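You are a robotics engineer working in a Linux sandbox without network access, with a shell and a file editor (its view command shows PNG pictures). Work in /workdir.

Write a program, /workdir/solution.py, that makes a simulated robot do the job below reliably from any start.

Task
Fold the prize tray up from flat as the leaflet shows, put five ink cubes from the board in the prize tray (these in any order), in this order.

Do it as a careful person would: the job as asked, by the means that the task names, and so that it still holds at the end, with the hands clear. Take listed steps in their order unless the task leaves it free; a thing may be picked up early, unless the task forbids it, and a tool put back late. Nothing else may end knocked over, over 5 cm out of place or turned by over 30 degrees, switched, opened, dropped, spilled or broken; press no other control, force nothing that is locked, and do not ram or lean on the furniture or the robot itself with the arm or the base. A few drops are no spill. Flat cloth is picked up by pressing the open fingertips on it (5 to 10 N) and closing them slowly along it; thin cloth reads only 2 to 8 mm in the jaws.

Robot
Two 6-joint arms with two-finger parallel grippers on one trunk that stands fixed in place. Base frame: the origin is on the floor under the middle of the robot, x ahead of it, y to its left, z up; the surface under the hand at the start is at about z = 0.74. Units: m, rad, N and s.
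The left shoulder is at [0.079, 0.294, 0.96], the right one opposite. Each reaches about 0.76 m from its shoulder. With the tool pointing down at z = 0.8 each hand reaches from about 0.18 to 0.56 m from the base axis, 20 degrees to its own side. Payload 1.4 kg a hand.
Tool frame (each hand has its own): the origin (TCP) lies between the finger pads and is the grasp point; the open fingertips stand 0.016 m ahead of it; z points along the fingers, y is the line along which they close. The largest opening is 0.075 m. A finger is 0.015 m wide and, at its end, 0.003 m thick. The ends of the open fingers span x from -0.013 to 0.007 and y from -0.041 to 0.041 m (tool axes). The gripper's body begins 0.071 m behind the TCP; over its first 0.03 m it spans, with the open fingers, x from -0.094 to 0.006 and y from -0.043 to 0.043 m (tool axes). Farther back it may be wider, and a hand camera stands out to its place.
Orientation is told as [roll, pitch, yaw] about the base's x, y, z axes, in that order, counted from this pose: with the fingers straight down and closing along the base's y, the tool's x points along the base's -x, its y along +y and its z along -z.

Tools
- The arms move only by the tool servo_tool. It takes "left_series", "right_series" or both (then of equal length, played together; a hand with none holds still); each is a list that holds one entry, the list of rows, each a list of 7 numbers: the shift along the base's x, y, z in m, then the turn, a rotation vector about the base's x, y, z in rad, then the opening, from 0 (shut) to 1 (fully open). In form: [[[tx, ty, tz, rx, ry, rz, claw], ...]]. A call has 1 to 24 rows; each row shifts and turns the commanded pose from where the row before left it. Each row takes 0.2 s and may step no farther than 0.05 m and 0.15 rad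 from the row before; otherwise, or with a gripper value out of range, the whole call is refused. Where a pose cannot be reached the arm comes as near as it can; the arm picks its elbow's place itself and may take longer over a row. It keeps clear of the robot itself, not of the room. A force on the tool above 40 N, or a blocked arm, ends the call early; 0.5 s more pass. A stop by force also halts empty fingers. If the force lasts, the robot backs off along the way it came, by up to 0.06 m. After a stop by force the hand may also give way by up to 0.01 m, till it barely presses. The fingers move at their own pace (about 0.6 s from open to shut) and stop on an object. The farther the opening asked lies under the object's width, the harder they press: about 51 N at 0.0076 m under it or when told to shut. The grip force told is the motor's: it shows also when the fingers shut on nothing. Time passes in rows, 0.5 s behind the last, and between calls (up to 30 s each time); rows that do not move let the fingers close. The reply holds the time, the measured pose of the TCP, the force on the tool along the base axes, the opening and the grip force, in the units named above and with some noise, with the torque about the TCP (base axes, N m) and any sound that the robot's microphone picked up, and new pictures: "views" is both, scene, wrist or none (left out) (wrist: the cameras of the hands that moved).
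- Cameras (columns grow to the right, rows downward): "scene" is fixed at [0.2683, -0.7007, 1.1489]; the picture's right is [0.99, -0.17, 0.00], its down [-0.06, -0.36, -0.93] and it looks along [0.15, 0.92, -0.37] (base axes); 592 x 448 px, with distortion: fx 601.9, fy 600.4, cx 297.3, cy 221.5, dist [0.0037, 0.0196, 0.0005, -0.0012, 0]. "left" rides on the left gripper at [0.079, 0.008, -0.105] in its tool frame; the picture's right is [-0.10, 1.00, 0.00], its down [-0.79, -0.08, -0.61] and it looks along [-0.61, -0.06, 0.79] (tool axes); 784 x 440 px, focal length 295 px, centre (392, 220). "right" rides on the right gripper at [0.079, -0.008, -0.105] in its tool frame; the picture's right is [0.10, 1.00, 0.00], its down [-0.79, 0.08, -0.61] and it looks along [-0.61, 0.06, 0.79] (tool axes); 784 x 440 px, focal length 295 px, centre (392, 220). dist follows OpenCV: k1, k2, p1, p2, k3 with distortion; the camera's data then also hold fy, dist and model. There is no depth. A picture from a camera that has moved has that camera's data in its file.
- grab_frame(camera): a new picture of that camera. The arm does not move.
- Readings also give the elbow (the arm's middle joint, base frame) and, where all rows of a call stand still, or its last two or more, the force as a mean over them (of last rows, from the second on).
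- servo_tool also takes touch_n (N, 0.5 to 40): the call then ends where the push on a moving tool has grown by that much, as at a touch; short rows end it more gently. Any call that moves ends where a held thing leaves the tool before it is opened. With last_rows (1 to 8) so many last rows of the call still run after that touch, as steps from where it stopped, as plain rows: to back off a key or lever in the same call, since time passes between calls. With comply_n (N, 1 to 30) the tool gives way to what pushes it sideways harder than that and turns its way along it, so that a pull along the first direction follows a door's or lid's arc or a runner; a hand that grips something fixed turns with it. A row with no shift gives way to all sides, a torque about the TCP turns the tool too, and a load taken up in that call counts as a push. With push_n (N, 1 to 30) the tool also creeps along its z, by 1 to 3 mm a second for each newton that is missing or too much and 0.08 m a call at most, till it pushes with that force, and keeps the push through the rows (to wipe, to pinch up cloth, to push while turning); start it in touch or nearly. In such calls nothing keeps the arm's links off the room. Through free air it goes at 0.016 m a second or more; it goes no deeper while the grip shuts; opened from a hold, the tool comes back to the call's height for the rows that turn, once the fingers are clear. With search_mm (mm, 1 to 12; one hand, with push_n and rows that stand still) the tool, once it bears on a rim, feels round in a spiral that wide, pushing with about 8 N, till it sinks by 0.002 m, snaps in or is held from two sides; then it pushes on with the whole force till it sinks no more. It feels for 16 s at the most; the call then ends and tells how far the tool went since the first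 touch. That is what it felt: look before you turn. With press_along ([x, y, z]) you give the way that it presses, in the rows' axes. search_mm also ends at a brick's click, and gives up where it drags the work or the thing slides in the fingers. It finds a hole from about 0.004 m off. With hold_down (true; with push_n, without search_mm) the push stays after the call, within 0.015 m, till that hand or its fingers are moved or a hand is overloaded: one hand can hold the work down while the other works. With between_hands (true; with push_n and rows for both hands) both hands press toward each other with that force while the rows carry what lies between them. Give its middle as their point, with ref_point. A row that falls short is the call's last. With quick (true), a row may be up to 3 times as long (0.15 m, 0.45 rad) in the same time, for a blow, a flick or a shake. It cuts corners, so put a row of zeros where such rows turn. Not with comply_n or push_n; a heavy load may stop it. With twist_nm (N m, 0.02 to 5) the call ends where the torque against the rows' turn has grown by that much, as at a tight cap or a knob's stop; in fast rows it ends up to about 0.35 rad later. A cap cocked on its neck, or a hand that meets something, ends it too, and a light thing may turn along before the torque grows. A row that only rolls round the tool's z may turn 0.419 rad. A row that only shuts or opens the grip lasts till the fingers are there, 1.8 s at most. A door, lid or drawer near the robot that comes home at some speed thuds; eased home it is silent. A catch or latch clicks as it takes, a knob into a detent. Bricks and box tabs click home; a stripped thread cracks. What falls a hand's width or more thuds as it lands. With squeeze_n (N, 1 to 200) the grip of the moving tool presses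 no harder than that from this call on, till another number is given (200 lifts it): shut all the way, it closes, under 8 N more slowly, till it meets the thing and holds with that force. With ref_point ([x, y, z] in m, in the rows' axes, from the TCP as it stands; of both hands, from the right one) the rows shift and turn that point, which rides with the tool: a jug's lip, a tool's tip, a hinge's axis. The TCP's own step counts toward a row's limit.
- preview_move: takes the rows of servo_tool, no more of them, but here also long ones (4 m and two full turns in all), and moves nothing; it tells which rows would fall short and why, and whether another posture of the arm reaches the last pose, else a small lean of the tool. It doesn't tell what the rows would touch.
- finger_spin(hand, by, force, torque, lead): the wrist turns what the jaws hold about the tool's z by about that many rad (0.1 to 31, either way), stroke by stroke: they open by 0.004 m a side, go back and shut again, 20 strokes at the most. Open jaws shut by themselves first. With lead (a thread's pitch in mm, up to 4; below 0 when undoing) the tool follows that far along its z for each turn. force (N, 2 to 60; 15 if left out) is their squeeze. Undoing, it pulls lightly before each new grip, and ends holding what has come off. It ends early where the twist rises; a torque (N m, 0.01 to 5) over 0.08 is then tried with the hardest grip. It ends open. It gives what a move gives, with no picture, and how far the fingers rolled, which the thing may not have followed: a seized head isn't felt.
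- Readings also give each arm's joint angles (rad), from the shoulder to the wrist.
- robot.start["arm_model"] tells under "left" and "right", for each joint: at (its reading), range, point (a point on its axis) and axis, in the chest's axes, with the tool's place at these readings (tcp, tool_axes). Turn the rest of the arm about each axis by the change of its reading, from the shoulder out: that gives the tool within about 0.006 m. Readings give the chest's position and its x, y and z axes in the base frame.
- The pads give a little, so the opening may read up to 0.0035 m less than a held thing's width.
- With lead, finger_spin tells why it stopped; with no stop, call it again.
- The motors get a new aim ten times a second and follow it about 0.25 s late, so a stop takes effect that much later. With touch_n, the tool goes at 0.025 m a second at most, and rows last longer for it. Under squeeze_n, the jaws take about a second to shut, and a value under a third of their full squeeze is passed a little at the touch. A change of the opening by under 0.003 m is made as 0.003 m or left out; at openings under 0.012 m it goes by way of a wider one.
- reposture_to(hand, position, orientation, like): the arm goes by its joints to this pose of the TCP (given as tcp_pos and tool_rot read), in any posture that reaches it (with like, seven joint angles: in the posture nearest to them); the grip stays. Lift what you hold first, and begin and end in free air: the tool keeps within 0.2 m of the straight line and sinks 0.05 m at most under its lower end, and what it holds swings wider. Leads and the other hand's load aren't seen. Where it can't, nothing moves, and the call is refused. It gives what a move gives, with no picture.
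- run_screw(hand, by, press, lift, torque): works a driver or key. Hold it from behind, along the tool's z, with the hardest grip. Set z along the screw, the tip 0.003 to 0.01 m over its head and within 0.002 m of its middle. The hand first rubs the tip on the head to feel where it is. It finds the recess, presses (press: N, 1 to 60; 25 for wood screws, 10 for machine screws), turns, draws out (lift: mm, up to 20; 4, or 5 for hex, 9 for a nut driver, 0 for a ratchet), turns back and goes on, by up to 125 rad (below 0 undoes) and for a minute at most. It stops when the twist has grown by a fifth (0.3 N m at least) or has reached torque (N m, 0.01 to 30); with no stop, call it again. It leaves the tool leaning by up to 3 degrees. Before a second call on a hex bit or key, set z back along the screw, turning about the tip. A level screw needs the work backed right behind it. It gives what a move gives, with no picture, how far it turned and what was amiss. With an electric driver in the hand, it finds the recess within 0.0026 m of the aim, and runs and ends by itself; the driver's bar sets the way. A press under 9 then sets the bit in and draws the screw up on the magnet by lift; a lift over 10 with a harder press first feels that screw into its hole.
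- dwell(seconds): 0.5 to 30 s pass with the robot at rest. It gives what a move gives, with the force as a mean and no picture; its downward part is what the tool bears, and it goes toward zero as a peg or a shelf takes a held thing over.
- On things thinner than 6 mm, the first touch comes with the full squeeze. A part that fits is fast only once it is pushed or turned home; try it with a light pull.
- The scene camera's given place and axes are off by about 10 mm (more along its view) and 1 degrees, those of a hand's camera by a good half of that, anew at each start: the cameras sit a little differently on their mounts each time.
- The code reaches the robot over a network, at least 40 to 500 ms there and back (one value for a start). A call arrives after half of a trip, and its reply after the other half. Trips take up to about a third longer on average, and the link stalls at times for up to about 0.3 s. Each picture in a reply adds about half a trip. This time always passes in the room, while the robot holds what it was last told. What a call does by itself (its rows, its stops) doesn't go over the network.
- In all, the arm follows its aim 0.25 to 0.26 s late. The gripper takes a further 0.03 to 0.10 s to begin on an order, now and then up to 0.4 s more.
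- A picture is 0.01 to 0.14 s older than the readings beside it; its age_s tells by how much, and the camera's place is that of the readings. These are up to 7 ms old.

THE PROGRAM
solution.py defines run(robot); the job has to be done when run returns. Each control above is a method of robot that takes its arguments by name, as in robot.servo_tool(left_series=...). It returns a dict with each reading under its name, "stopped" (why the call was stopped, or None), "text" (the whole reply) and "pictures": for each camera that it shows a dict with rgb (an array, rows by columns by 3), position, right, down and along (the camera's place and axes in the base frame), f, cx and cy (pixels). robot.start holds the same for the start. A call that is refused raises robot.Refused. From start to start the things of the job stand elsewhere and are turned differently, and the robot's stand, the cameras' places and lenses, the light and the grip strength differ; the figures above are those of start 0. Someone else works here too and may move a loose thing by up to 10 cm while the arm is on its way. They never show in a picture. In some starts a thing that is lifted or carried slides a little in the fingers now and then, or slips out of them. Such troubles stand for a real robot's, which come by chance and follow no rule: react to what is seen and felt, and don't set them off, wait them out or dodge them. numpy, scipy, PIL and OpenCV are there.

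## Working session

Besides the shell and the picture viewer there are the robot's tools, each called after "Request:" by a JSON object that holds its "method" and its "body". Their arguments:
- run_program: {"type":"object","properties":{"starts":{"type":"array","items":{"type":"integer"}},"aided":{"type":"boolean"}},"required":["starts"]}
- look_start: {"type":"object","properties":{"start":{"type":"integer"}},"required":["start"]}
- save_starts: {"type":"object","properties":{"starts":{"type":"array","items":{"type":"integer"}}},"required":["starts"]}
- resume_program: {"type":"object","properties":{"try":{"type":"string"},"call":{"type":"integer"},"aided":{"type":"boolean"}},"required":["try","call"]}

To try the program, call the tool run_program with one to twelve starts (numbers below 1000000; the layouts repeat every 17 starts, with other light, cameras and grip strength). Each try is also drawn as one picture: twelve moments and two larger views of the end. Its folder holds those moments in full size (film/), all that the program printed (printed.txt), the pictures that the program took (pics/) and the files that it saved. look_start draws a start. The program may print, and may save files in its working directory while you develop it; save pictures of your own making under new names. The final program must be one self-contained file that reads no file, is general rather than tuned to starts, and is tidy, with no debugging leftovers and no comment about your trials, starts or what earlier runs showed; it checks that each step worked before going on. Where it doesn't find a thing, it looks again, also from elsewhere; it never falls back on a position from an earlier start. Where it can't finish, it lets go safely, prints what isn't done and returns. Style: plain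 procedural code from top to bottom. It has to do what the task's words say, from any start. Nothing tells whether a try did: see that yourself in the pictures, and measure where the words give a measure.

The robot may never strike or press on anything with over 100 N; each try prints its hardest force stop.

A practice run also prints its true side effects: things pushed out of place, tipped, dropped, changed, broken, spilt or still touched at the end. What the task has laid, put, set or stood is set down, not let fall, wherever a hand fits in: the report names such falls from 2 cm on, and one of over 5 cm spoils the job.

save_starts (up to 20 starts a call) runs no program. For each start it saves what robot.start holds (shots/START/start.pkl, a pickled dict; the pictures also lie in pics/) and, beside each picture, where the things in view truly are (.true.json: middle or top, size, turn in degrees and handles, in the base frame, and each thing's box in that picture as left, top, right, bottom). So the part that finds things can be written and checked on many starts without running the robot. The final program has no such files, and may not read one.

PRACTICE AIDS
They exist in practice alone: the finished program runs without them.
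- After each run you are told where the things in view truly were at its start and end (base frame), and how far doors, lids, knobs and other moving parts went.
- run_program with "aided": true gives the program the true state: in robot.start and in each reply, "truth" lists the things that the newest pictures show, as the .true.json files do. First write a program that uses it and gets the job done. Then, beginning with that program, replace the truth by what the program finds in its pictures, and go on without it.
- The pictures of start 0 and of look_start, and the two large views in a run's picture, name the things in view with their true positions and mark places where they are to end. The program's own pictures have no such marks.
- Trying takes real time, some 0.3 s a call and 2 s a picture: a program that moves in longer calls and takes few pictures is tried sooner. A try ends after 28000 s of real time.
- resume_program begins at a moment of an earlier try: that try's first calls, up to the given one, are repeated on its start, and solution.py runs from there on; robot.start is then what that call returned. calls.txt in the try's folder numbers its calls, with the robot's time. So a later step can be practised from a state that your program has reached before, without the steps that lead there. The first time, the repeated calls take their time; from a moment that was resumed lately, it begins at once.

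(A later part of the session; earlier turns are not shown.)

```bash
cd /workdir && cat d_fold.py
```

```text
# ---------------------------------------------------------------- moving the tray

def awkwardness(tray, centres, end):
    """How badly each place suits the tray, with the given end to the left and still to be folded."""
    near = 0.075 if min(tray['wall'].values()) > 60 else 0.118
    back = 0.12 if is_closed(tray, -end) else 0.2
    needs = np.array([(-0.06, -back, 4), (0, -back, 4), (0.06, -back, 4), (0.125, -0.1, 2), (0.125, 0.1, 2), (-near, -0.05, 1),
                      (-near, 0.05, 1), (-0.045, 0.15, 0.5), (0.045, 0.15, 0.5), (0, 0.2, 0.1)])
    lack = np.maximum(0, 0.008 - room_at(tray, centres[:, None, :2] + needs[:, :2]))
    x, y = centres[:, 0], centres[:, 1]
    return lack @ needs[:, 2] + 0.15 * np.abs(x - 0.385) + 3 * np.maximum(0, 0.35 - x) + 0.08 * np.abs(y - 0.15)


def best_place(tray, end):
    """The best place for the tray, and how much worse its present one is."""
    centres = plane(np.arange(0.34, 0.47, 0.005), np.arange(-0.05, 0.35, 0.005), TABLE['c'][2]).reshape(-1, 3)
    cost = awkwardness(tray, centres, end)
    return centres[np.argmin(cost)], awkwardness(tray, tray['c'][None], end)[0] - cost.min()


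def drag(hand, tray, goal):
    """Draw the flat blank toward a place with the fingertips pressed lightly on it."""
    shift = tray['T'].T @ (goal - tray['c'])
    along = yawed(heading(shift)) @ X
    spot = 0.04 * along + CARD * UP
    R = leaning(tray['T'].T @ X, 12) @ tray['T'].T @ DOWN
    if travel(hand, spot + 0.06 * UP, R, 0.05, views='wrist') and still_there(hand, tray) and place(hand, spot + 0.006 * UP, R):
        glide(hand, [(spot,), (None, None, None, -5 * UP), (None, None, None, 3 * along - 5 * UP), (spot + shift + 0.012 * along,), ()],
              step=0.008, tag='dragged')
        glide(hand, [(pose(hand)[0], None, None, 0 * UP), (pose(hand)[0] + 0.06 * UP,)], tag='drag off')


def carry(hand, tray, goal, turn):
    """Take the tray by a long wall, slide it to a place and turn it there as far as the wrist allows."""
    shift = tray['T'].T @ (goal - tray['c'])
    stages = [(0 * X, 0), (shift / 2, 0), (shift, 0)] + [(shift, a) for a in np.linspace(0, turn, int(abs(turn) / 10) + 2)[1:]]
    ways = []
    for side, along, s in itertools.product([side for side in (-1, 1) if tray['wall'][side] > 60], (0, -0.05, 0.05), (1, -1)):
        wall = tray['wall'][side]
        R = leaning(side * X, 4 if along else wall - 90) @ facing(s * Y)
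        way, worst = [], 0.3
        for offset, angle in stages:
            stage = offset + yawed(angle) @ wall_point(side, wall, 0.02, along), yawed(angle) @ R
            spare = min(margin(hand, *stage), margin(hand, stage[0] + 0.055 * UP, stage[1]))
            if spare < 0.08:
                break
            way, worst = way + [stage], min(worst, spare)
        ways.append((len(way) + worst - 5 * abs(along), way))
    way = max(ways, key=lambda option: option[0], default=(0, []))[1]
    if len(way) < 2:
        raise ValueError('no long wall of the tray is within reach')
    p, R = way[0]
    if not (travel(hand, p - 0.055 * R[:, 2], R, 0.03, views='wrist', squeeze_n=200) and still_there(hand, tray) and place(hand, p, R)):
        return
    if glide(hand, [(None, None, 0.0), (), ()], squeeze_n=30, tag='wall gripped') and hand['width'] < 0.006:
        glide(hand, [(point + 0.004 * UP, axes) for point, axes in way] + [way[-1], ()], step=0.015, tag='carried %d' % len(way))
    p, R = pose(hand)
    glide(hand, [(None, None, 0.03), (), (), (p - 0.05 * R[:, 2],)], mode='free', squeeze_n=200, tag='let go')
    if len(way) > 2:
        expect_move(tray, way[0], (p, R))


def expect_move(tray, before, after):
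    """Take the tray to have gone along with the hand, until the next look."""
    turn = yawed(heading((after[1] @ before[1].T)[:, 0]))
    shift = (after[0] - turn @ before[0]) * [1, 1, 0]
    tray.update(c=tray['c'] + tray['T'] @ shift, T=tray['T'] @ turn)


def settle(hand, tray, end):
    """Bring the tray to a good place with the given end to the left. True if it had to be moved."""
    for moves in range(7):
        turn = (90 - heading(end * tray['T'][:, 1]) + 240) % 360 - 240  # a half turn swings that end past the robot's side
        goal, gain = best_place(tray, end)
        if abs(turn) < 15 and gain < (0.015 if moves in (1, 2) else 0.03):
            return moves > 0
        say('-- settle', goal, gain, turn)  # DEV
        carry(hand, tray, goal, turn)
        look(hand, tray, 0 * X, Y)
    raise ValueError('the tray does not let itself be moved')


# ---------------------------------------------------------------- folding with one hand
# One finger pins the card to the table while the other bends a flap. A 'pinch' holds the pinned spot,
# the direction 'out' from there to the other finger, and the tool's upright axes.

# Ways to catch the edge of a flap that lies flat, tried in turn: twist, press, steps of (roll, squeeze).
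CATCHES = [((12, 4), 19, [(-2, 13)]),
           ((12, 4), 20, [(-2, 14), (-5, 4), (-0.5, 4), (-0.5, 11)]),
           ((0, 0), 18, [(-2.5, 15)]),
           ((12, 2), 18, [(-3.5, 14), (-6, 4), (-2, 4), (-1.5, 9)])]


def pin_tip(pinch, width):
    return TIP - np.sign(pinch['upright'][:, 1] @ pinch['out']) * width / 2 * Y


def pinch_pose(pinch, roll, width):
    """Place and axes of the tool when it is rolled about the pinning fingertip, which lifts the other one."""
    R = leaning(pinch['out'], roll) @ pinch['upright']
    return pinch['spot'] + 0.003 * max(0, sin(roll)) * UP - R @ pin_tip(pinch, width), R


def note_spot(hand, pinch):
    pinch['spot'] = np.r_[pose(hand, pin_tip(pinch, hand['width']))[0][:2], CARD]


def plan_pinch(hand, hinge, out, inset, most, aside=0.0, twist=(0, 0)):
    """The pinch, inset from a hinge, in the posture that can roll farthest; 'top' tells how far, up to 'most'.

    A twist (pitch, yaw) stands each finger on one corner and lets that corner of the free finger lead.
    """
    options = []
    for k, flip in ((1, 1), (-1, 1), (1, -1), (-1, -1)):
        along = k * np.cross(UP, out)
        turn = yawed(-k * flip * twist[1]) @ about(out, np.radians(k * flip * twist[0]))
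        pinch = dict(spot=hinge - inset * out - aside * along + CARD * UP, out=yawed(-k * flip * twist[1]) @ out,
                     upright=turn @ facing(along), hinge=hinge, top=-1)
        p, R = pinch_pose(pinch, -4, OPEN)
        if margin(hand, p + 0.06 * UP, R, TCP) > 0.07:
            for roll in np.linspace(0, most, 10):
                if margin(hand, *pinch_pose(pinch, roll, 0.065), TCP) < 0.07:
                    break
                pinch['top'] = roll
        options.append((pinch['top'] + 3 * flip - 2 * np.linalg.norm(rotation_vector(pinch['upright'] @ pose(hand)[1].T)), pinch))
    return max(options, key=lambda option: option[0])[1]


def land(hand, tray, pinch, roll, press, width=OPEN, back=0.0):
    """Come down on the spot and pin it; with 'back', from that far inward, pushing an overhanging flap out of the way."""
    p, R = pinch_pose(pinch, roll, width)
    way = [(p - inward * pinch['out'] + height * UP,) for inward, height in ((back, 0.043), (min(back, 0.01), 0.043), (-0.004, 0.033))]
    done = (travel(hand, p - back * pinch['out'] + 0.06 * UP, R, width, TCP, views='wrist', squeeze_n=200) and still_there(hand, tray)
            and (not back or glide(hand, way + [()], TCP, step=0.008, tag='pushed out'))
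            and place(hand, p + 0.006 * UP, R, width, TCP, step=0.012 if back else 0.03)
            and glide(hand, [(p,), (None, None, None, -press * UP)], TCP, step=0.005))
    note_spot(hand, pinch)
    return done


def leave(hand, pinch, width=OPEN):
    """Let the flap spring back while the card is still pinned, then lift off."""
    if hand['push'][2] > -1:
        return glide(hand, [(None, None, width), (), (pose(hand)[0] + 0.03 * UP,)], mode='free', squeeze_n=200)
    roll = np.degrees(rotation_vector(pose(hand)[1] @ pinch['upright'].T) @ np.cross(pinch['out'], UP))
    hand['opening'] = hand['width']
    note_spot(hand, pinch)
    way = [(*pinch_pose(pinch, roll, w), w, -8 * UP) for w in np.linspace(hand['width'], width, int(abs(width - hand['width']) / 0.01) + 2)]
    return glide(hand, way + [(), (way[-1][0] + 0.05 * UP, None, None, 0 * UP)], TCP, squeeze_n=200)


def lift_flap(hand, tray, hinge, out, length, rest, deepest, most, aside=0.0):
    """Catch a low flap's edge on the free finger's pad and roll the hand, which bends the flap some way up."""
    tray['tries'] += 1
    twist, press, steps = CATCHES[tray['tries'] % len(CATCHES)] if rest < 8 else ((0, 0), 20, [(-1.5, 12)])
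    reach, height = (length, 0) if rest < 8 else (length * cos(rest), length * sin(rest))
    inset = min(deepest, 0.0675 - reach)
    pinch = plan_pinch(hand, hinge, out, inset, most, aside, twist)
    if land(hand, tray, pinch, steps[0][0], press, min(OPEN, inset + reach + 0.008)):
        width = (hinge - pinch['spot']) @ pinch['out'] + reach
        for roll, squeeze in steps:
            hand['opening'] = max(width - 0.014, reach - 0.004)
            if not glide(hand, [pinch_pose(pinch, roll, width), ()] + [()] * (len(steps) == 1), TCP, squeeze_n=squeeze):
                break
            if roll == steps[0][0]:
                note_spot(hand, pinch)
            width = hand['width']
        else:
            DEV['lift'] = 'LIFT v%d rest %.1f %s x%.0f w%.1f g%.0f' % (tray['tries'] % len(CATCHES), rest, 'end' if aside else 'wall', (tray['T'] @ out)[0], width * 1000, hand['grip'])  # DEV
            note_spot(hand, pinch)
            angles = np.arange(heading([reach, height]), 125)
            ahead, above = width - reach + length * cos(angles), length * sin(angles)
            span = np.hypot(ahead, above)
            rolls = np.degrees(np.arctan2(above, ahead) - np.arcsin(np.minimum(1, height / span)))
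            widths = np.sqrt(np.maximum(0, span ** 2 - height ** 2))
            top = min(pinch['top'], np.interp(60, angles - rolls, rolls))
            hand['opening'] = np.interp(top, rolls, widths) - 0.012
            push = -press * UP - 3.5 * (rest >= 8) * out
            glide(hand, [(*pinch_pose(pinch, roll, np.interp(roll, rolls, widths)), None, push) for roll in np.linspace(0, top, int(top / 7) + 2)[1:]],
                  TCP, turn=0.14, tag=DEV['lift'] + ' rolled %d' % top)
    leave(hand, pinch)


def fold_wall(hand, tray, side, peak, radius):
    """Close the jaws on a steep long wall, so that the free fingertip bends it past square to the peak angle."""
    pinch = wall_pinch(hand, side, tray['wall'][side])
    if land(hand, tray, pinch, 3, 20):
        inset = (pinch['hinge'] - pinch['spot']) @ pinch['out']
        way = [(*pinch_pose(pinch, 5, 0.068), 0.068)]
        for angle in np.arange(peak, 79, -12)[::-1]:
            roll = min(pinch['top'], heading([inset + radius * cos(angle) + CARD * sin(angle), radius * sin(angle) - CARD * cos(angle)]))
            width = min(0.066, (inset * sin(angle) + CARD) / sin(angle - roll))
            way.append((*pinch_pose(pinch, roll, width), width))
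        if peak > 150:  # rolling back presses the wall farther down
            way.append(pinch_pose(pinch, 14, width))
        glide(hand, way + [()], TCP, squeeze_n=25, turn=0.07, tag='folded %d in%.0f' % (peak, inset * 1000))
    leave(hand, pinch)


def wall_pinch(hand, side, rest):
    return plan_pinch(hand, side * WALL_HINGE * X, side * X, min(0.046, 0.0675 - WALL * cos(rest)), 36)


def bend_wall(hand, tray, side):
    """One stroke that brings a long wall nearer to upright."""
    rest = tray['wall'][side]
    if rest < 45:
        lift_flap(hand, tray, side * WALL_HINGE * X, side * X, WALL, rest, 0.046, 36)
    elif rest < 65:
        fold_wall(hand, tray, side, 142, 0.026)
    else:
        fold_wall(hand, tray, side, 158, 0.031)
    look(hand, tray, side * WALL_HINGE * X, side * X)


def ear_way(hand, tray, side, end, peak):
    """The way on which the shut fingertips sweep an ear round to the peak angle; None if it is out of reach."""
    wall, start = tray['wall'][side], tray['ear'][side, end] - 28
    angles = np.r_[np.linspace(start, peak, int((peak - start) / 14) + 2), peak]
    pushes = [-side * cos(angle) * X - end * sin(angle) * Y for angle in angles]
    points = [wall_point(side, wall, 0.013, end * (EAR_HINGE + 0.036), angle) - 0.006 * push for angle, push in zip(angles, pushes)]
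    for lean, yaw in ((12, 0), (12, -20), (12, 20), (0, 0), (0, -25), (0, 25), (22, -20), (22, 20)):
        R = leaning(-end * Y, lean) @ yawed(yaw) @ facing(end * Y)
        if all(margin(hand, point + up * UP, R) > 0.08 for point, up in ((points[0], 0.07), (points[0], 0), (points[-1], 0.07))):
            return [(point, R, 0.0, 0.7 * push) for point, push in zip(points, pushes)]
    return None


def bend_ear(hand, tray, side, end, peak):
    way = ear_way(hand, tray, side, end, peak)
    if not way:
        raise ValueError('an ear is out of reach')
    p, R = way[0][:2]
    if travel(hand, p + 0.05 * UP, R, 0.0, squeeze_n=200) and place(hand, p + 0.04 * UP, R) and glide(hand, [(p,), ()], step=0.012, touch_n=12, tag='ear down'):
        glide(hand, way[1:], step=0.012, tag='ear swept %d' % peak)
        glide(hand, [(way[-4][0] + 0.02 * UP, None, None, 0 * UP), (way[-5][0] + 0.06 * UP,)], step=0.015)
    else:
        glide(hand, [(pose(hand)[0] + 0.06 * UP,)], mode='free')


def crease_top(hand, tray, end):
    """Press the inner wall flat on the free pad and roll, which breaks the second crease of the narrow top.

    False if the inner wall was still too low to slide up the pad.
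    """
    out, slid = end * Y, True
    pinch = plan_pinch(hand, END_HINGE * out, out, -0.027, 16, -0.003)
    overhang = (pinch['spot'] - end_point(end, *tray['end'][end], 0.0, OUTER + TOP + INNER)) @ out
    if land(hand, tray, pinch, 5, 24, 0.066, max(0, overhang + 0.015)):
        flush = 0.049 - (pinch['spot'] - pinch['hinge']) @ out
        way = [(*pinch_pose(pinch, roll, w), w) for roll, w in np.linspace((6, 0.066), (2, flush + 0.004), 7)[1:]]
        slid = not glide(hand, way + [(), ()], TCP, squeeze_n=12, tag='near %.0f' % (flush * 1000)) or hand['width'] < flush + 0.011
        hand['opening'] = max(0.006, flush - 0.011)
        for roll, less, inward in ((0, 0.001, 3), (9, 0.003, 6), (15, 0.006, 6)):
            if not (slid and hand['push'][2] < -1 and glide(hand, [(*pinch_pose(pinch, roll, flush - less), None, -23 * UP - inward * out), (), ()],
                                                            TCP, squeeze_n=16, tag='top %d' % roll)):
                break
    leave(hand, pinch)
    return slid


# ---------------------------------------------------------------- closing an end with both hands

def hold_floor(hand, tray, end):
    """Set the shut fingertips on the floor near the other end, leaning away from the end that is being closed."""
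    hand['frame'] = tray
    for lean in (26, 32, 38):
        along = 0.076 - WALL * sin(lean) / cos(lean) if is_closed(tray, -end) else 0.066
        spot = -along * end * Y + CARD * UP
        R = leaning(yawed(-25) @ (end * Y), lean) @ facing(end * X)
        if min(margin(hand, spot, R), margin(hand, spot - 0.07 * R[:, 2], R)) > 0.15:
            return (any(travel(hand, spot - 0.07 * R[:, 2], R, 0.0, views='wrist', squeeze_n=200) and still_there(hand, tray) for _ in range(2))
                    and place(hand, spot + 0.007 * UP, R) and glide(hand, [(spot,), (None, None, None, -15 * UP)], step=0.005, tag='hold %d' % lean))
    raise ValueError('the right hand cannot reach the tray')


def still_presses(holder):
    """Whether the holding hand's push lasts; a stop of the other hand ends it."""
    take_readings(holder, holder['robot'].dwell(seconds=0.5))
    log(holder, holder['reply'], '', TIP, None)  # DEV
    if holder['reply']['right_wrist_force'][2] < 10:
        say('dropped', holder['reply']['right_wrist_force'])  # DEV
        forget_command(holder)
    return holder['push'][2] < -1


def release_floor(holder):
    if still_presses(holder):
        glide(holder, [(None, None, None, 0 * UP), ()], tag='unloaded')
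    for _ in range(4):
        p, R = pose(holder)
        if p[2] > 0.05:
            break
        glide(holder, [(p + 0.03 * UP - 0.02 * (p[2] > 0.015) * R[:, 2],), ()], step=0.015, mode='free', tag='released')
    park(holder)


def erect(hand, tray, end):
    """Grip the inner wall and pull the outer wall up by it."""
    upright = upright_for(hand, end * END_HINGE * Y + 0.03 * UP, Y)

    def grip(outer, curl):
        return end_point(end, outer, curl, 0.0, OUTER + TOP + 0.022), leaning(end * Y, np.clip(outer + curl - 90, -20, 20)) @ upright

    p, R = grip(*tray['end'][end])
    if not (travel(hand, p - 0.05 * R[:, 2], R, 0.03, height=0.11, squeeze_n=200) and place(hand, p, R, tag='start')
            and glide(hand, [(None, None, 0.0), ()], squeeze_n=30, tag='gripped')):
        return
    for outer, top, total in ((30, 62, 102), (55, 80, 105), (70, 90, 108), (80, 95, 110), (45, 75, 110)):
        s, h = np.array([[cos(a), sin(a)] for a in (outer, top, total)]).T @ [OUTER, TOP, 0.022]
        stage = np.array([0, end * (END_HINGE + s), h + CARD / 2]), leaning(end * Y, total - 90) @ upright
        if not glide(hand, [stage, ()], step=0.005, mode='follow' if outer != 45 else 'free', tag='raised %d' % outer):
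            break
    p, R = pose(hand)
    glide(hand, [(None, None, 0.05), (), (), (p - 0.03 * R[:, 2],), (p + 0.06 * UP, upright)], mode='free', squeeze_n=200, tag='away')


def tuck(hand, tray, end):
    """One finger pushes the outer wall upright while the other rolls the inner wall over the ears and down inside them."""
    upright = upright_for(hand, end * END_HINGE * Y + 0.03 * UP, Y)
    pinch = dict(out=-end * Y, upright=upright)

    def outer_tip(outside, height, lean, width, press=0):
        R = leaning(-end * Y, lean) @ upright
        p = np.array([0, end * (END_HINGE + outside / 1000), height / 1000]) - R @ pin_tip(pinch, width / 1000)
        return p, R, width / 1000, press * (0.6 * end * Y - UP)

    lean = next((lean for lean in (38, 34) if all(margin(hand, *outer_tip(*spot, lean, 40)[:2], TCP) > 0.08 for spot in ((75, 28), (7, 37)))), 30)
    if not (travel(hand, *outer_tip(75, 75, 30, 40)[:3], TCP, height=0.11, squeeze_n=200) and place(hand, *outer_tip(75, 28, lean, 40)[:3], TCP, tag='start')):
        return False
    for stage in ((42, 28, lean, 40), (24, 29.5, lean, 40), (13.5, 34.5, lean, 38), (9, 36, lean, 35), (11, 34, 22, 31, 3.5),
                  (11, 32, 10, 26, 1.5), (6, 30, 0, 21), (4, 26, 0, 17), (3.5, 20, 0, 13)):
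        goal = outer_tip(*stage)
        glide(hand, [goal, ()], TCP, step=0.006, mode='follow', squeeze_n=20, tag='tuck %d %d %d' % stage[:3])
        if 'force' in (hand['reply']['stopped'] or '') or pose(hand, TCP)[0][2] > goal[0][2] + 0.016:  # the inner wall rests on the ears
            return False
    return True


def latch(hand, end):
    """Squeeze the double wall, which brings the tabs over their slots, then slide down it to drive them in."""
    upright = upright_for(hand, end * END_HINGE * Y + 0.03 * UP, Y)
    spot, heard = end * (END_HINGE - 0.003) * Y, hand['clicks']
    for height, squeeze in ((0.02, 13), (0.03, 14), (0.03, 17)):
        if hand['clicks'] >= heard + 2:
            break
        if height > 0.02:
            let_go(hand, 0.013)
            place(hand, spot + (height + 0.004) * UP, upright, 0.013, tag='up')
        for force in (squeeze, 32):
            if hand['width'] > 0.0068:
                glide(hand, [(spot + height * UP, None, 0.0), (), (), ()], squeeze_n=force, tag='shut %d' % force)
        if not 0.004 < hand['width'] < 0.012:
            break
        for drop in (0.006, 0.013):
            if hand['clicks'] < heard + 2:
                glide(hand, [(), (spot + (height - drop) * UP, None, None, -1.45 * squeeze * UP), ()], squeeze_n=squeeze, tag='slid')


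def press_top(hand, end, inset):
    """Press on the top of an end wall whose tabs stand in their slots but have not clicked."""
    spot = end * (END_HINGE - inset) * Y + (OUTER + 0.003) * UP
    R = max((yawed(yaw) @ upright_for(hand, spot, Y) for yaw in (-50, 50)), key=lambda R: margin(hand, spot, R))
    if travel(hand, spot + 0.03 * UP, R, 0.0, squeeze_n=200) and place(hand, spot + 0.006 * UP, R):
        glide(hand, [(spot,), (None, None, None, -22 * UP), ()], step=0.005, tag='top pressed')
    glide(hand, [(None, None, None, 0 * UP), (spot + 0.04 * UP,)])


def close_end(hand, tray, end):
    """Push the end wall upright, roll the inner wall over and latch it. False if that didn't get past the ears."""
    passed = tuck(hand, tray, end)
    if passed:
        latch(hand, end)
    withdraw(hand)
    return passed


# ---------------------------------------------------------------- the leaflet's steps

def left_end(tray):
    return 1 if tray['T'][1, 1] > 0 else -1


def wall_ease(hand, tray, side):
    """How far the hand can roll at a long wall; not at all where it would meet the robot's body."""
    if (tray['c'] + side * 0.08 * tray['T'][:, 0])[0] < 0.26:
        return 0
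    return min(wall_pinch(hand, side, rest)['top'] for rest in (0, 60))


def raise_long_walls(hand, tray):
    look(hand, tray, 0 * X, Y)
    end, folds, drags = left_end(tray), {-1: 0, 1: 0}, 0
    for _ in range(120):
        ease = {side: wall_ease(hand, tray, side) for side in (-1, 1) if tray['wall'][side] < np.interp(folds[side], (2, 3, 8), (85, 76, 70))}
        if not ease:
            return
        side = max(ease, key=lambda side: ease[side] + tray['wall'][side] // 10 - 0.1 * side * end)
        if tray['wall'][-side] > 60:
            settle(hand, tray, end)
        elif ease[side] < min(27, 40 - 3 * drags):
            goal = best_place(tray, end)[0] - 0.015 * np.clip(drags - 1, 0, 3) * X
            say('-- drag', ease, goal)  # DEV
            drag(hand, tray, np.maximum(goal, [0.37, -1, 0]))
            look(hand, tray, 0 * X, Y)
            drags += 1
            continue
        folds[side] += tray['wall'][side] > 60
        bend_wall(hand, tray, side)
    raise ValueError('a long wall does not stay up')


def is_closed(tray, end):
    return tray['clicks'][end] >= 2


def work_on_end(hand, holder, tray, end):
    """Stroke by stroke: ears in, inner wall and top creased, end wall up, inner wall over and latched."""
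    strokes, inner, steep = [], 44, 42
    look(hand, tray, end * 0.12 * Y, end * Y, [end])
    while not is_closed(tray, end) and len(strokes) < 50 and max(strokes.count(stroke) for stroke in ('tuck', 'jam', 'press')) < 4:
        if not still_presses(holder):
            glide(holder, [(None, None, None, -15 * UP)], tag='press')
        heard, (outer, curl) = hand['clicks'], tray['end'][end]
        side = min((-1, 1), key=lambda side: tray['ear'][side, end])
        if outer < 15 and curl < 25 and tray['ear'][side, end] < 72:
            stroke = side
            bend_ear(hand, tray, side, end, min(160, 149 + 5 * strokes.count(side)))
        elif outer < 26 and curl < steep:
            stroke = 'lift'
            lift_flap(hand, tray, end * (END_HINGE + OUTER + TOP / 2) * Y, end * Y, INNER + TOP / 2, curl, 0.013 if curl < 8 else 0.019, 28, 0.012)
        elif outer > 80:
            stroke = 'press'
            press_top(hand, end, (0.005, 0.008, 0.002, 0.011)[strokes.count(stroke)])
        elif strokes[-2:] == ['tuck'] * 2 or curl < inner + 40 and strokes[-4:] != ['crease'] * 4 and not {'erect', 'tuck', 'jam'} & set(strokes[-1:]):
            stroke = 'crease'
            steep = steep if crease_top(hand, tray, end) else min(54, curl + 4)
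        elif outer < 26:
            stroke = 'erect'
            erect(hand, tray, end)
        else:
            save_state('tuck%d_%d' % (end, DEV['n']), hand, holder, tray)  # DEV
            stroke = 'tuck' if close_end(hand, tray, end) else 'jam'
        strokes.append(stroke)
        tray['clicks'][end] += hand['clicks'] - heard
        look(hand, tray, end * 0.12 * Y, end * Y, [end])
        if stroke == 'lift':
            inner = max(44, tray['end'][end][1])


def fold_end(left, right, tray, end):
    """Turn the tray so that an end lies to the left, and close that end while the right hand holds the floor."""
    if is_closed(tray, end):
        return
    look(left, tray, 0 * X, Y)
    settle(left, tray, end)
    for side in (-1, 1):
        if tray['wall'][side] < 70 and not is_closed(tray, -end):
            bend_wall(left, tray, side)
    travel(left, end * 0.17 * Y + 0.12 * UP, upright_for(left, end * 0.12 * Y, Y), OPEN)
    if hold_floor(right, tray, end):
        save_state('held%d_%d' % (end, DEV['n']), left, right, tray)  # DEV
        work_on_end(left, right, tray, end)
    if not is_closed(tray, end):
        raise ValueError('an end wall has not latched')
    release_floor(right)
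```

```bash
cd /workdir && cat e_cubes.py f_run.py dev.py; cat ed.py; cat h.sh res.sh; cat fin.py
```

```text
# ---------------------------------------------------------------- the ink cubes
# A cube is a frame on the table: 'c' is the middle of its top face.

SLOTS = [np.array([x, y, CARD + CUBE_HEIGHT]) for y in (0.048, 0, -0.048) for x in (-0.024, 0.024)]
GRIP_DEPTH, CARRY_HEIGHT = 0.013, 0.075


def fit_label(view, c, T):
    """Refine a cube's pose on the edges of its label; None if they don't show."""
    corners = np.array([[1, 1, 0], [-1, 1, 0], [-1, -1, 0], [1, -1, 0], [1, 1, 0]]) * LABEL / 2
    points, directions = points_along(corners[::-1], 0.002, 0.002)
    image = view['rgb'].min(2)

    def label(x):
        return seen_from(view, c + x[:3], about(UP, x[3]) @ T)

    x = np.zeros(4)
    for reach in (4, 2, 2):
        pixels, across = normals(label(x), points, directions)
        edges, rise = find_edges(image, pixels, across, reach)
        good = (rise > 0.08 * sample(image, edges + across)) & (sample(view['clear'], edges) > 0.99)
        x, misfits, _ = solve(lambda x: 3 * ((project(label(x), points) - edges) * across).sum(1)[good],
                              x, np.zeros(4), np.array([0.02, 0.02, 0.007, 0.2]), 1.5)
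    return dict(c=c + x[:3], T=about(UP, x[3]) @ T) if np.sum(np.abs(misfits) < 2.5) > 0.55 * len(points) else None


def search_cubes(view, centre, reach):
    """The cubes that show around a place, by their coloured square labels in white rims."""
    cell = 0.001
    steps = np.arange(-reach, reach, cell)
    grid = plane(centre[0] + steps, centre[1] + steps, centre[2])
    pixels = project(view, grid)
    rgb = sample(view['rgb'], pixels) + 10
    red, green, blue = np.moveaxis(rgb, 2, 0)
    colour = (1 - rgb.min(2) / rgb.max(2)) * (sample(view['clear'], pixels) > 0.99)
    teal = (red < 0.75 * green) & (np.abs(blue - green) < 0.25 * green)
    offsets = plane(np.arange(-23, 24) * cell, np.arange(-23, 24) * cell, 0.0)
    yaws, scores = np.arange(-45, 45, 7.5), []
    for yaw in yaws:
        sides = []
        for k in range(4):
            out, along = np.moveaxis((offsets @ yawed(yaw + 90 * k))[..., :2], 2, 0)
            inner, rim = (np.maximum(0, 1 - np.abs(out - at) / 0.0013) * (np.abs(along) < 0.011) for at in (LABEL / 2 - 0.002, LABEL / 2 + 0.0017))
            sides.append(cv2.filter2D(colour * ~teal, -1, inner / inner.sum()) - cv2.filter2D(colour, -1, rim / rim.sum()))
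        scores.append(np.min(sides, 0))
    score, cubes = np.max(scores, 0), []
    for i, j in np.argwhere((score > 0.07) & (score == cv2.dilate(score, np.ones((31, 31), np.uint8)))):
        cube = fit_label(view, grid[i, j], yawed(yaws[np.argmax([layer[i, j] for layer in scores])]))
        if cube: cube['score'] = score[i, j]  # DEV
        cubes += [cube] if cube else []
    return cubes


def add_new(cubes, seen):
    for cube in seen:
        if all(np.linalg.norm((cube['c'] - other['c'])[:2]) > 0.027 for other in cubes):
            cubes.append(cube)


def lies_in(tray, point):
    """Whether a point that is given in the tray's frame lies between its walls."""
    return (np.abs(point[:2]) < BOX[0]).all()


def take_turn(hands, hand):
    """Get the other hand out of the way."""
    for other in hands:
        if other is not hand and not other['parked']:
            park(other)


def cubes_in_tray(hands, tray):
    """Look into the tray from several stands. Gives the cubes in it, in its frame."""
    hand = hands[int(tray['c'][1] < 0.08)]
    take_turn(hands, hand)
    hand['frame'], cubes = tray, []
    for x, y in ((0.06, 0), (0.04, 0.05), (0.08, -0.05)):
        go_near(hand, tray['T'].T @ [x, y, 0.12], tray['T'].T @ DOWN, OPEN, squeeze_n=200)
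        view = track(hand, tray)
        if not view:
            find_again(hand, tray)
            continue
        add_new(cubes, [cube for cube in search_cubes(view, SLOTS[0] * UP, 0.1) if lies_in(tray, cube['c'])])
        say('inside', DEV['track'], [(cube['c'] * 1000).round().tolist() for cube in cubes])  # DEV
        if len(cubes) == CUBES:
            break
    return cubes


def find_cubes(hands, tray, wanted):
    """Look the table over, stand by stand, until the wanted number of cubes outside the tray is known."""
    cubes = []
    stands = ((0.4, 0.14, 0), (0.5, 0.2, 12), (0.49, 0.04, 12), (0.31, 0.18, -15), (0.33, 0.03, -15), (0.42, 0.3, 0), (0.54, 0.12, 25))
    for hand, (x, y, pitch) in itertools.product(hands[::-1], stands):
        take_turn(hands, hand)
        hand['frame'] = TABLE
        go_near(hand, np.array([x, y * hand['sign'], 0.14]), leaning(X, pitch) @ DOWN, OPEN, height=0.12, squeeze_n=200)
        seen = search_cubes(take_view(hand), np.r_[pose(hand)[0][:2] + [0.02, 0], BOARD + CUBE_HEIGHT], 0.18)
        add_new(cubes, [cube for cube in seen if not lies_in(tray, (TABLE['c'] + cube['c'] - tray['c']) @ tray['T'])])
        say(DEV['n'], 'cubes', [np.r_[cube['c'] * 1000, 100 * cube['score']].round().tolist() for cube in cubes])  # DEV
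        if len(cubes) >= wanted:
            break
    return cubes


def ease(hand, frame, top, direction, lean):
    """How well a hand reaches a cube whose top is at a place, looking and leaning in a direction; below zero if not at all."""
    hand['frame'], R = frame, leaning(direction, lean) @ facing(direction)
    spare = margin(hand, top - GRIP_DEPTH * UP, R)
    if spare > 0:
        spare = min(spare, margin(hand, np.r_[top[:2], CARRY_HEIGHT], R))
    nearest = min((frame['c'] + frame['T'] @ (top + R @ point))[0] for point in (hand['mount']['eye'], [-0.094, 0, -0.1]))
    return min(spare - 0.06, 0.35) - 4 * max(0, 0.2 - nearest)


def plan_transfer(hands, tray, cubes, slot):
    """The easiest way to bring one of the cubes to a slot, or None."""
    plans = []
    for hand, lean in itertools.product(hands, (0, 12, 22, 30)):
        picks = []
        for cube, k in itertools.product(cubes, range(4)):
            direction = yawed(90 * k) @ cube['T'][:, 0]
            fingers = [cube['c'] + s * 0.03 * np.cross(UP, direction) for s in (-1, 1)]
            crowded = any(np.linalg.norm(other['c'] - finger) < 0.029 for other in cubes if other is not cube for finger in fingers)
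            picks.append((ease(hand, TABLE, cube['c'], direction, lean) - 0.2 * crowded, cube, direction))
        pick = max(picks, key=lambda option: option[0], default=(-1,))
        if pick[0] > 0:
            put = max((ease(hand, tray, slot, yawed(yaw + skew) @ X, lean) - 0.002 * abs(skew), yaw + skew)
                      for yaw in range(0, 360, 90) for skew in (0, -18, 18))
            plans.append(dict(ease=min(pick[0], put[0]) * (1 - lean / 60), hand=hand, lean=lean, cube=pick[1], to_pick=pick[2],
                              slot=slot, to_put=yawed(put[1]) @ X))
    return max((plan for plan in plans if plan['ease'] > 0), key=lambda plan: plan['ease'], default=None)


def plan_transfers(hands, tray, loose, inside):
    """Share the loose cubes out among the free slots, from the left, as far as the hands reach."""
    plans = []
    for slot in sorted(SLOTS, key=lambda slot: -slot @ tray['T'][1]):
        if len(inside) + len(plans) < CUBES and all(np.abs(slot - cube['c'])[:2].max() > 0.038 for cube in inside):
            plan = plan_transfer(hands, tray, [cube for cube in loose if all(cube is not plan['cube'] for plan in plans)], slot)
            plans += [plan] if plan else []
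    return plans


def holds_cube(hand):
    return 'taken from' in hand and 0.026 < hand['width'] < 0.038 and hand['grip'] > 8


def pick_up(hand, cube, direction, lean):
    """Look at a cube from close by, grip it and lift it. False if it isn't there or isn't held."""
    hand['frame'] = TABLE
    for _ in range(3):
        R = leaning(direction, lean) @ facing(direction)
        travel(hand, cube['c'] + 0.045 * UP, R, 0.056, views='wrist', squeeze_n=200)
        seen = search_cubes(take_view(hand), cube['c'], 0.045)
        if not seen:
            return False
        before = cube['c']
        cube.update(min(seen, key=lambda other: np.linalg.norm(other['c'] - before)))
        direction = max((yawed(90 * k) @ cube['T'][:, 0] for k in range(4)), key=lambda axis: axis @ direction)
        say(DEV['n'], 'cube', cube['c'] * 1000, before * 1000, cube['score'])  # DEV
        if np.linalg.norm((cube['c'] - before)[:2]) < 0.015:
            break
    R, grip = leaning(direction, lean) @ facing(direction), cube['c'] - GRIP_DEPTH * UP
    hand['taken from'] = cube['c'], R
    if place(hand, cube['c'] + 0.012 * UP, R) and place(hand, grip, R, step=0.012, tag='at cube') and pose(hand)[0][2] < grip[2] + 0.005:
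        glide(hand, [(None, None, 0.0), (), ()], squeeze_n=35, tag='gripped')
    if not holds_cube(hand):
        glide(hand, [(None, None, 0.056), (), ()], squeeze_n=200)
    return glide(hand, [(np.r_[pose(hand)[0][:2], CARRY_HEIGHT], R)], mode='free', step=0.02, tag='lifted') and holds_cube(hand)


def set_down(hand, top, R):
    """Lower the held cube until it stands with its top at a place, and let it go. False if it meets something on the way."""
    grip = top - GRIP_DEPTH * UP
    if not (place(hand, grip + 0.045 * UP, R) and place(hand, grip + 0.006 * UP, R, step=0.012, tag='low')):
        return False
    stands = pose(hand)[0][2] < grip[2] + 0.014
    if stands:
        glide(hand, [(grip, None, None, -4 * UP), ()], step=0.005, tag='down')
        glide(hand, [(*pose(hand), None, -1 * UP), ()])
        glide(hand, [(None, None, 0.042), (), ()], tag='opened')
    glide(hand, [(np.r_[pose(hand)[0][:2], CARRY_HEIGHT], R, None, 0 * UP)], step=0.015, tag='risen')
    return stands


def put_in(hand, tray, slot, direction, lean):
    """Carry the held cube over a slot, make sure of the tray's place and set the cube down there."""
    hand['frame'], R = tray, leaning(direction, lean) @ facing(direction)
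    for _ in range(4):
        if ease(hand, tray, slot, direction, lean) < -0.04:
            break
        travel(hand, np.r_[slot[:2], CARRY_HEIGHT], R, height=CARRY_HEIGHT, views='wrist', tag='over')
        if not holds_cube(hand):
            break
        view = track(hand, tray)
        say('tray', DEV['track'])  # DEV
        if not view:
            find_again(hand, tray)
        elif view['moved'] < 0.012 and set_down(hand, slot, R):
            return True
    return False


def bring_nearer(hands, tray):
    """Slide the tray toward where both hands reach into it, as far as the table is free."""
    way = np.linspace(tray['c'], [0.37, 0.1, TABLE['c'][2]], 9)
    clear = room_at(tray, way[:, None] + np.c_[BOX, np.zeros(4)] @ tray['T'].T).min(1) > 0.005
    take_turn(hands, hands[0])
    hands[0]['frame'] = tray
    carry(hands[0], tray, way[np.flatnonzero(np.r_[True, clear[1:]])[-1]], 0)


def put_back(hand):
    """Return a cube that is still held to where it was taken from."""
    hand['frame'] = TABLE
    for _ in range(3):
        if holds_cube(hand):
            top, R = hand['taken from']
            travel(hand, np.r_[top[:2], CARRY_HEIGHT], R, height=CARRY_HEIGHT)
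            set_down(hand, top, R)


def move_cube(hands, tray, plan):
    """Bring a cube to its slot. False if that went amiss."""
    hand, cube, lean = plan['hand'], plan['cube'], plan['lean']
    say('plan', hand['name'], plan['ease'], lean, cube['c'], heading(plan['to_pick']), plan['slot'], heading(tray['T'] @ plan['to_put']))  # DEV
    take_turn(hands, hand)
    done = pick_up(hand, cube, plan['to_pick'], lean) and put_in(hand, tray, plan['slot'], plan['to_put'], lean)
    put_back(hand)
    return done


def fill_tray(hands, tray):
    for attempt in range(6):
        inside = cubes_in_tray(hands, tray)
        if len(inside) >= CUBES:
            return
        loose = find_cubes(hands, tray, CUBES - len(inside))
        plans = plan_transfers(hands, tray, loose, inside)
        if len(plans) < min(len(loose), CUBES - len(inside)) and attempt % 2 == 0:
            bring_nearer(hands, tray)
            continue
        for plan in plans:
            if not move_cube(hands, tray, plan):
                break
    raise ValueError('only %d ink cubes are seen in the tray' % len(inside))
# ---------------------------------------------------------------- the job

def clear_hands(hands):
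    """Set a held cube down, let go of everything else and move both hands out of the way."""
    for hand, release in zip(hands, (withdraw, release_floor)):
        for step in (put_back, release, park):
            try:
                if not hand['parked']:
                    step(hand)
            except (ValueError, hand['robot'].Refused) as trouble:
                print('The %s hand has trouble getting clear: %s.' % (hand['name'], trouble))
                crash()  # DEV


def persist(hands, step, *arguments):
    """Try a step several times, with the hands taken away in between; each step goes on from what it then sees."""
    for tries_left in range(5, -1, -1):
        try:
            return step(*arguments)
        except (ValueError, hands[0]['robot'].Refused) as trouble:
            crash()  # DEV
            if not tries_left:
                raise
            print('Trying again, as %s.' % trouble)
            clear_hands(hands)


def run(robot):
    hands = left, right = make_hand(robot, 'left'), make_hand(robot, 'right')
    undone = 'The tray is not folded and the ink cubes are not in it'
    try:
        tray = persist(hands, survey, left, right)
        save_state('cal', left, right, tray)  # DEV
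        persist(hands, raise_long_walls, left, tray)
        save_state('walls', left, right, tray)  # DEV
        first = left_end(tray)
        for end in (first, -first):
            persist(hands, fold_end, left, right, tray, end)
            save_state('end%d' % (1 + (end != first)), left, right, tray)  # DEV
        undone = 'The tray is folded, but not all of the ink cubes are in it'
        DEV['cubes'] = True  # DEV
        persist(hands, fill_tray, hands, tray)
        print('The tray is folded and latched, and the five ink cubes are in it.')
        say('DONE', DEV['n'])  # DEV
    except (ValueError, robot.Refused) as trouble:
        print('%s: %s.' % (undone, trouble))
    clear_hands(hands)
import pickle, os, time
DEV = dict(n=0, truth=[], known={}, tray=None, t0=time.time(), pics=0)
def say(*a):
    open('out.txt', 'a').write(' '.join(str(np.round(x, 3)) if isinstance(x, (np.ndarray, float, np.floating)) else str(x) for x in a) + '\n')
def tr():
    T = {t['name']: t for t in DEV['truth']}
    s = ''
    if 'prize tray' in T: s += '%d,%d,%d ' % (*[round(1000 * v) for v in T['prize tray']['centre'][:2]], T['prize tray']['yaw']) + ('t%s ' % T['prize tray']['tilt'] if T['prize tray']['tilt'] else '')
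    for k, t in sorted(DEV['known'].items()):
        if 'now' in t and abs(t['now']) > 2.5: s += ''.join(w[0] for w in k.split()[2:]) + (':%.0f ' if k in T else ':(%.0f) ') % t['now']
    if DEV.get('cubes'): s = s.split(' ')[0] + ' ' + ' '.join('%d,%d,%d' % (*[round(1000 * v) for v in t['centre'][:2]], 1000 * t['centre'][2] - 730) + ('t%s' % t['tilt'] if t['tilt'] else '') for t in DEV['truth'] if t['name'] == 'ink cube')
    return s
def log(hand, reply, tag, at, qgoal):
    DEV['n'] += 1
    if 'truth' in reply: DEV['truth'] = reply['truth']; DEV['known'].update({t['name']: t for t in reply['truth']})
    if qgoal is None: return
    p, R = pose(hand, at); g, Rg = true_chain(hand, qgoal)[:2]; g = g + Rg @ at
    f = lambda v: ','.join('%.0f' % x for x in v)
    extra = [l for l in reply['text'].split('\n') if 'out of reach' in l or 'heard' in l]
    if tag or extra or reply['stopped']:
        say(DEV['n'], tag, hand['name'][0], 'at', f(p * 1000), 'e', f((p - g) * 1000), 'F', f(hand['frame']['T'].T @ reply[hand['name'] + '_wrist_force']), 'w%.1f' % (hand['width'] * 1000), 'H%.0f' % reply['right_wrist_force'][2] if hand['name'] == 'left' else '', ('STOP ' + reply['stopped'][:70]) if reply['stopped'] else '', *[e[:200] for e in extra], '|', tr())
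def plain(t): return {k: v for k, v in t.items() if k not in ('robot', 'reply', 'frame')} if isinstance(t, dict) else t
def keep(hand, view):
    os.makedirs('k', exist_ok=True)
    cv2.imwrite('k/%04d.jpg' % DEV['n'], hand['reply']['pictures'][hand['name']]['rgb'][..., ::-1], [cv2.IMWRITE_JPEG_QUALITY, 97, cv2.IMWRITE_JPEG_SAMPLING_FACTOR, cv2.IMWRITE_JPEG_SAMPLING_FACTOR_444])
    pickle.dump(dict(hand=plain(hand), frame={k: v for k, v in hand['frame'].items() if k not in ('print', 'room')}, truth=hand['reply'].get('truth'), known=DEV['known'], focus=DEV.get('focus')), open('k/%04d.pkl' % DEV['n'], 'wb'))
def save_state(name, *things):
    pickle.dump((DEV['n'], DEV['known'], [plain(t) for t in things]), open(name + '.pkl', 'wb')); say('STATE', name, 'call', DEV['n'], 'real %d' % (time.time() - DEV['t0']), 'cpu %d' % time.process_time())
def resume(robot, path, n=None):
    DEV['n'], DEV['known'], (L, R, tray) = pickle.load(open(path, 'rb'))
    DEV['n'] = n or DEV['n']
    DEV['truth'] = robot.start.get('truth', []); DEV['known'].update({t['name']: t for t in DEV['truth']})
    tray.setdefault('clicks', {-1: 0, 1: 0})
    for h in (L, R):
        h.update(robot=robot, frame=tray, parked=False); take_readings(h, robot.start); h['reply'] = dict(robot.start, pictures={})
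        if n and h is L: forget_command(h)
    return L, R, tray
def crash():
    import traceback
    say('CRASH', traceback.format_exc()[-900:])
cv2.setNumThreads(1)
AIDED = False
def compare(tray, ends):
    K = DEV['known']
    if 'prize tray' not in K: return say(DEV['n'], '==', seen_text(tray))
    f = 1 if yawed(K['prize tray']['yaw'] - 90)[:, 1] @ tray['T'][:, 1] > 0 else -1
    a = lambda n: K.get('prize tray ' + n, {}).get('now', 0.0)
    S, N = {-f: 'back', f: 'front'}, {-f: 'left', f: 'right'}
    true = dict(wall={s: a(S[s] + ' wall') for s in S}, ear={(s, e): a('%s %s ear' % (N[e], S[s])) for s in S for e in N},
                end={e: (a(N[e] + ' outer wall'), a(N[e] + ' wall top') + a(N[e] + ' inner wall')) for e in N})
    bad = [abs(true['wall'][s] - tray['wall'][s]) for s in S] + [abs(true['ear'][s, e] - tray['ear'][s, e]) for s in S for e in ends] + [abs(x - y) for e in ends for x, y in zip(true['end'][e], tray['end'][e])]
    say(DEV['n'], '==', tr(), *(['SEEN', seen_text(tray)] if max(bad) > 7 else ['v%d,%d' % tray['end'][e] for e in ends]))
    if AIDED: tray.update(true)
def seen_text(tray):
    return 'w %d %d' % (tray['wall'][-1], tray['wall'][1]) + ''.join(' [%+d: e %d %d o %d c %d]' % (e, tray['ear'][-1, e], tray['ear'][1, e], *tray['end'][e]) for e in (-1, 1))
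import re
def load(f):
    global s,fn; fn=f; s=open(f).read()
def sub(name,new):
    global s
    m=re.search(r'^def %s\(.*?(?=^\n\n(def |# |[A-Z_]+ =)|\Z)'%name,s,re.S|re.M)
    assert m,name
    s=s[:m.start()]+new.lstrip('\n')+s[m.end():]
    s=re.sub(r'\n{4,}','\n\n\n',s)
def rep(a,b):
    global s
    assert s.count(a)==1,(s.count(a),a)
    s=s.replace(a,b)
def save(): open(fn,'w').write(s)
#!/bin/bash
# h.sh [from] [to] [exclude]: newest run(s), compact, stale marked
cd /workdir; b=$(ls runs | sort | tail -1); awk -v a=${1:-0} -v b=${2:-99999} '$1 ~ /^[0-9]+$/ {n=$1} n>=a && n<=b' runs/${R:-$b}/out.txt | grep -v "ear down\| up \| start \|^$ ${3:+\|$3}" | sed -E 's/STOP stopped in row ([0-9]+) \((left|right) hand\): (.{22}).*\|/STOP\1 \3 |/; s/ l at [0-9,-]+ / /; s/\(([0-9-]+)\)/\1?/g; s/ ([lr])be:(89|90)\?? [lr]fe:(89|90)\?? [lr]iw:9[0-9]\?? [lr]ow:(89|90)\?? [lr]wt:8[3-9]\??/ \1OK/; s/ H(1[5-9]|2[0-2]) / /; s/\| [0-9]+,[0-9-]+,[0-9-]+/|/; s/ [a-z]+:-[0-9]+\??//g; s/ [bf]w:[0-9]+\?//g; s/  +/ /g' | cut -c1-${W:-150}
#!/bin/bash
# res.sh pattern [width] : grep the newest batch
cd /workdir; b=$(ls runs | sort | tail -1 | cut -d_ -f1); for d in $(ls -d runs/${b}_* | sort -t t -k3 -n); do echo "## $d"; grep -E "$1" $d/out.txt | cut -c1-${2:-170} | tail -${3:-200}; done
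import ast,re
parts=[open(f).read().strip('\n') for f in 'a_base.py b_arm.py c_see.py d_fold.py e_cubes.py f_run.py'.split()]
src='\n\n\n'.join(parts)+'\n'
src=''.join(l for l in src.splitlines(True) if not l.rstrip().endswith('# DEV'))
lines=src.splitlines(True); off=[0]
for l in lines: off.append(off[-1]+len(l))
cuts=[(off[k.lineno-1]+k.col_offset,off[k.end_lineno-1]+k.end_col_offset) for k in ast.walk(ast.parse(src)) if isinstance(k,ast.keyword) and k.arg=='tag']
for a,b in sorted(cuts,reverse=True):
    src=src[:a].rstrip()[:-1]+src[b:]
src=src.replace(" tag='',","")
assert 'DEV' not in src and not re.search(r'\btag\b|\bsay\(|\blog\(hand|crash\(|save_state',src)
compile(src,'solution.py','exec')
open('solution.py','w').write(src); open('final.py','w').write(src)
print(len(src.splitlines()),'lines; longest',max(map(len,src.splitlines())))
```

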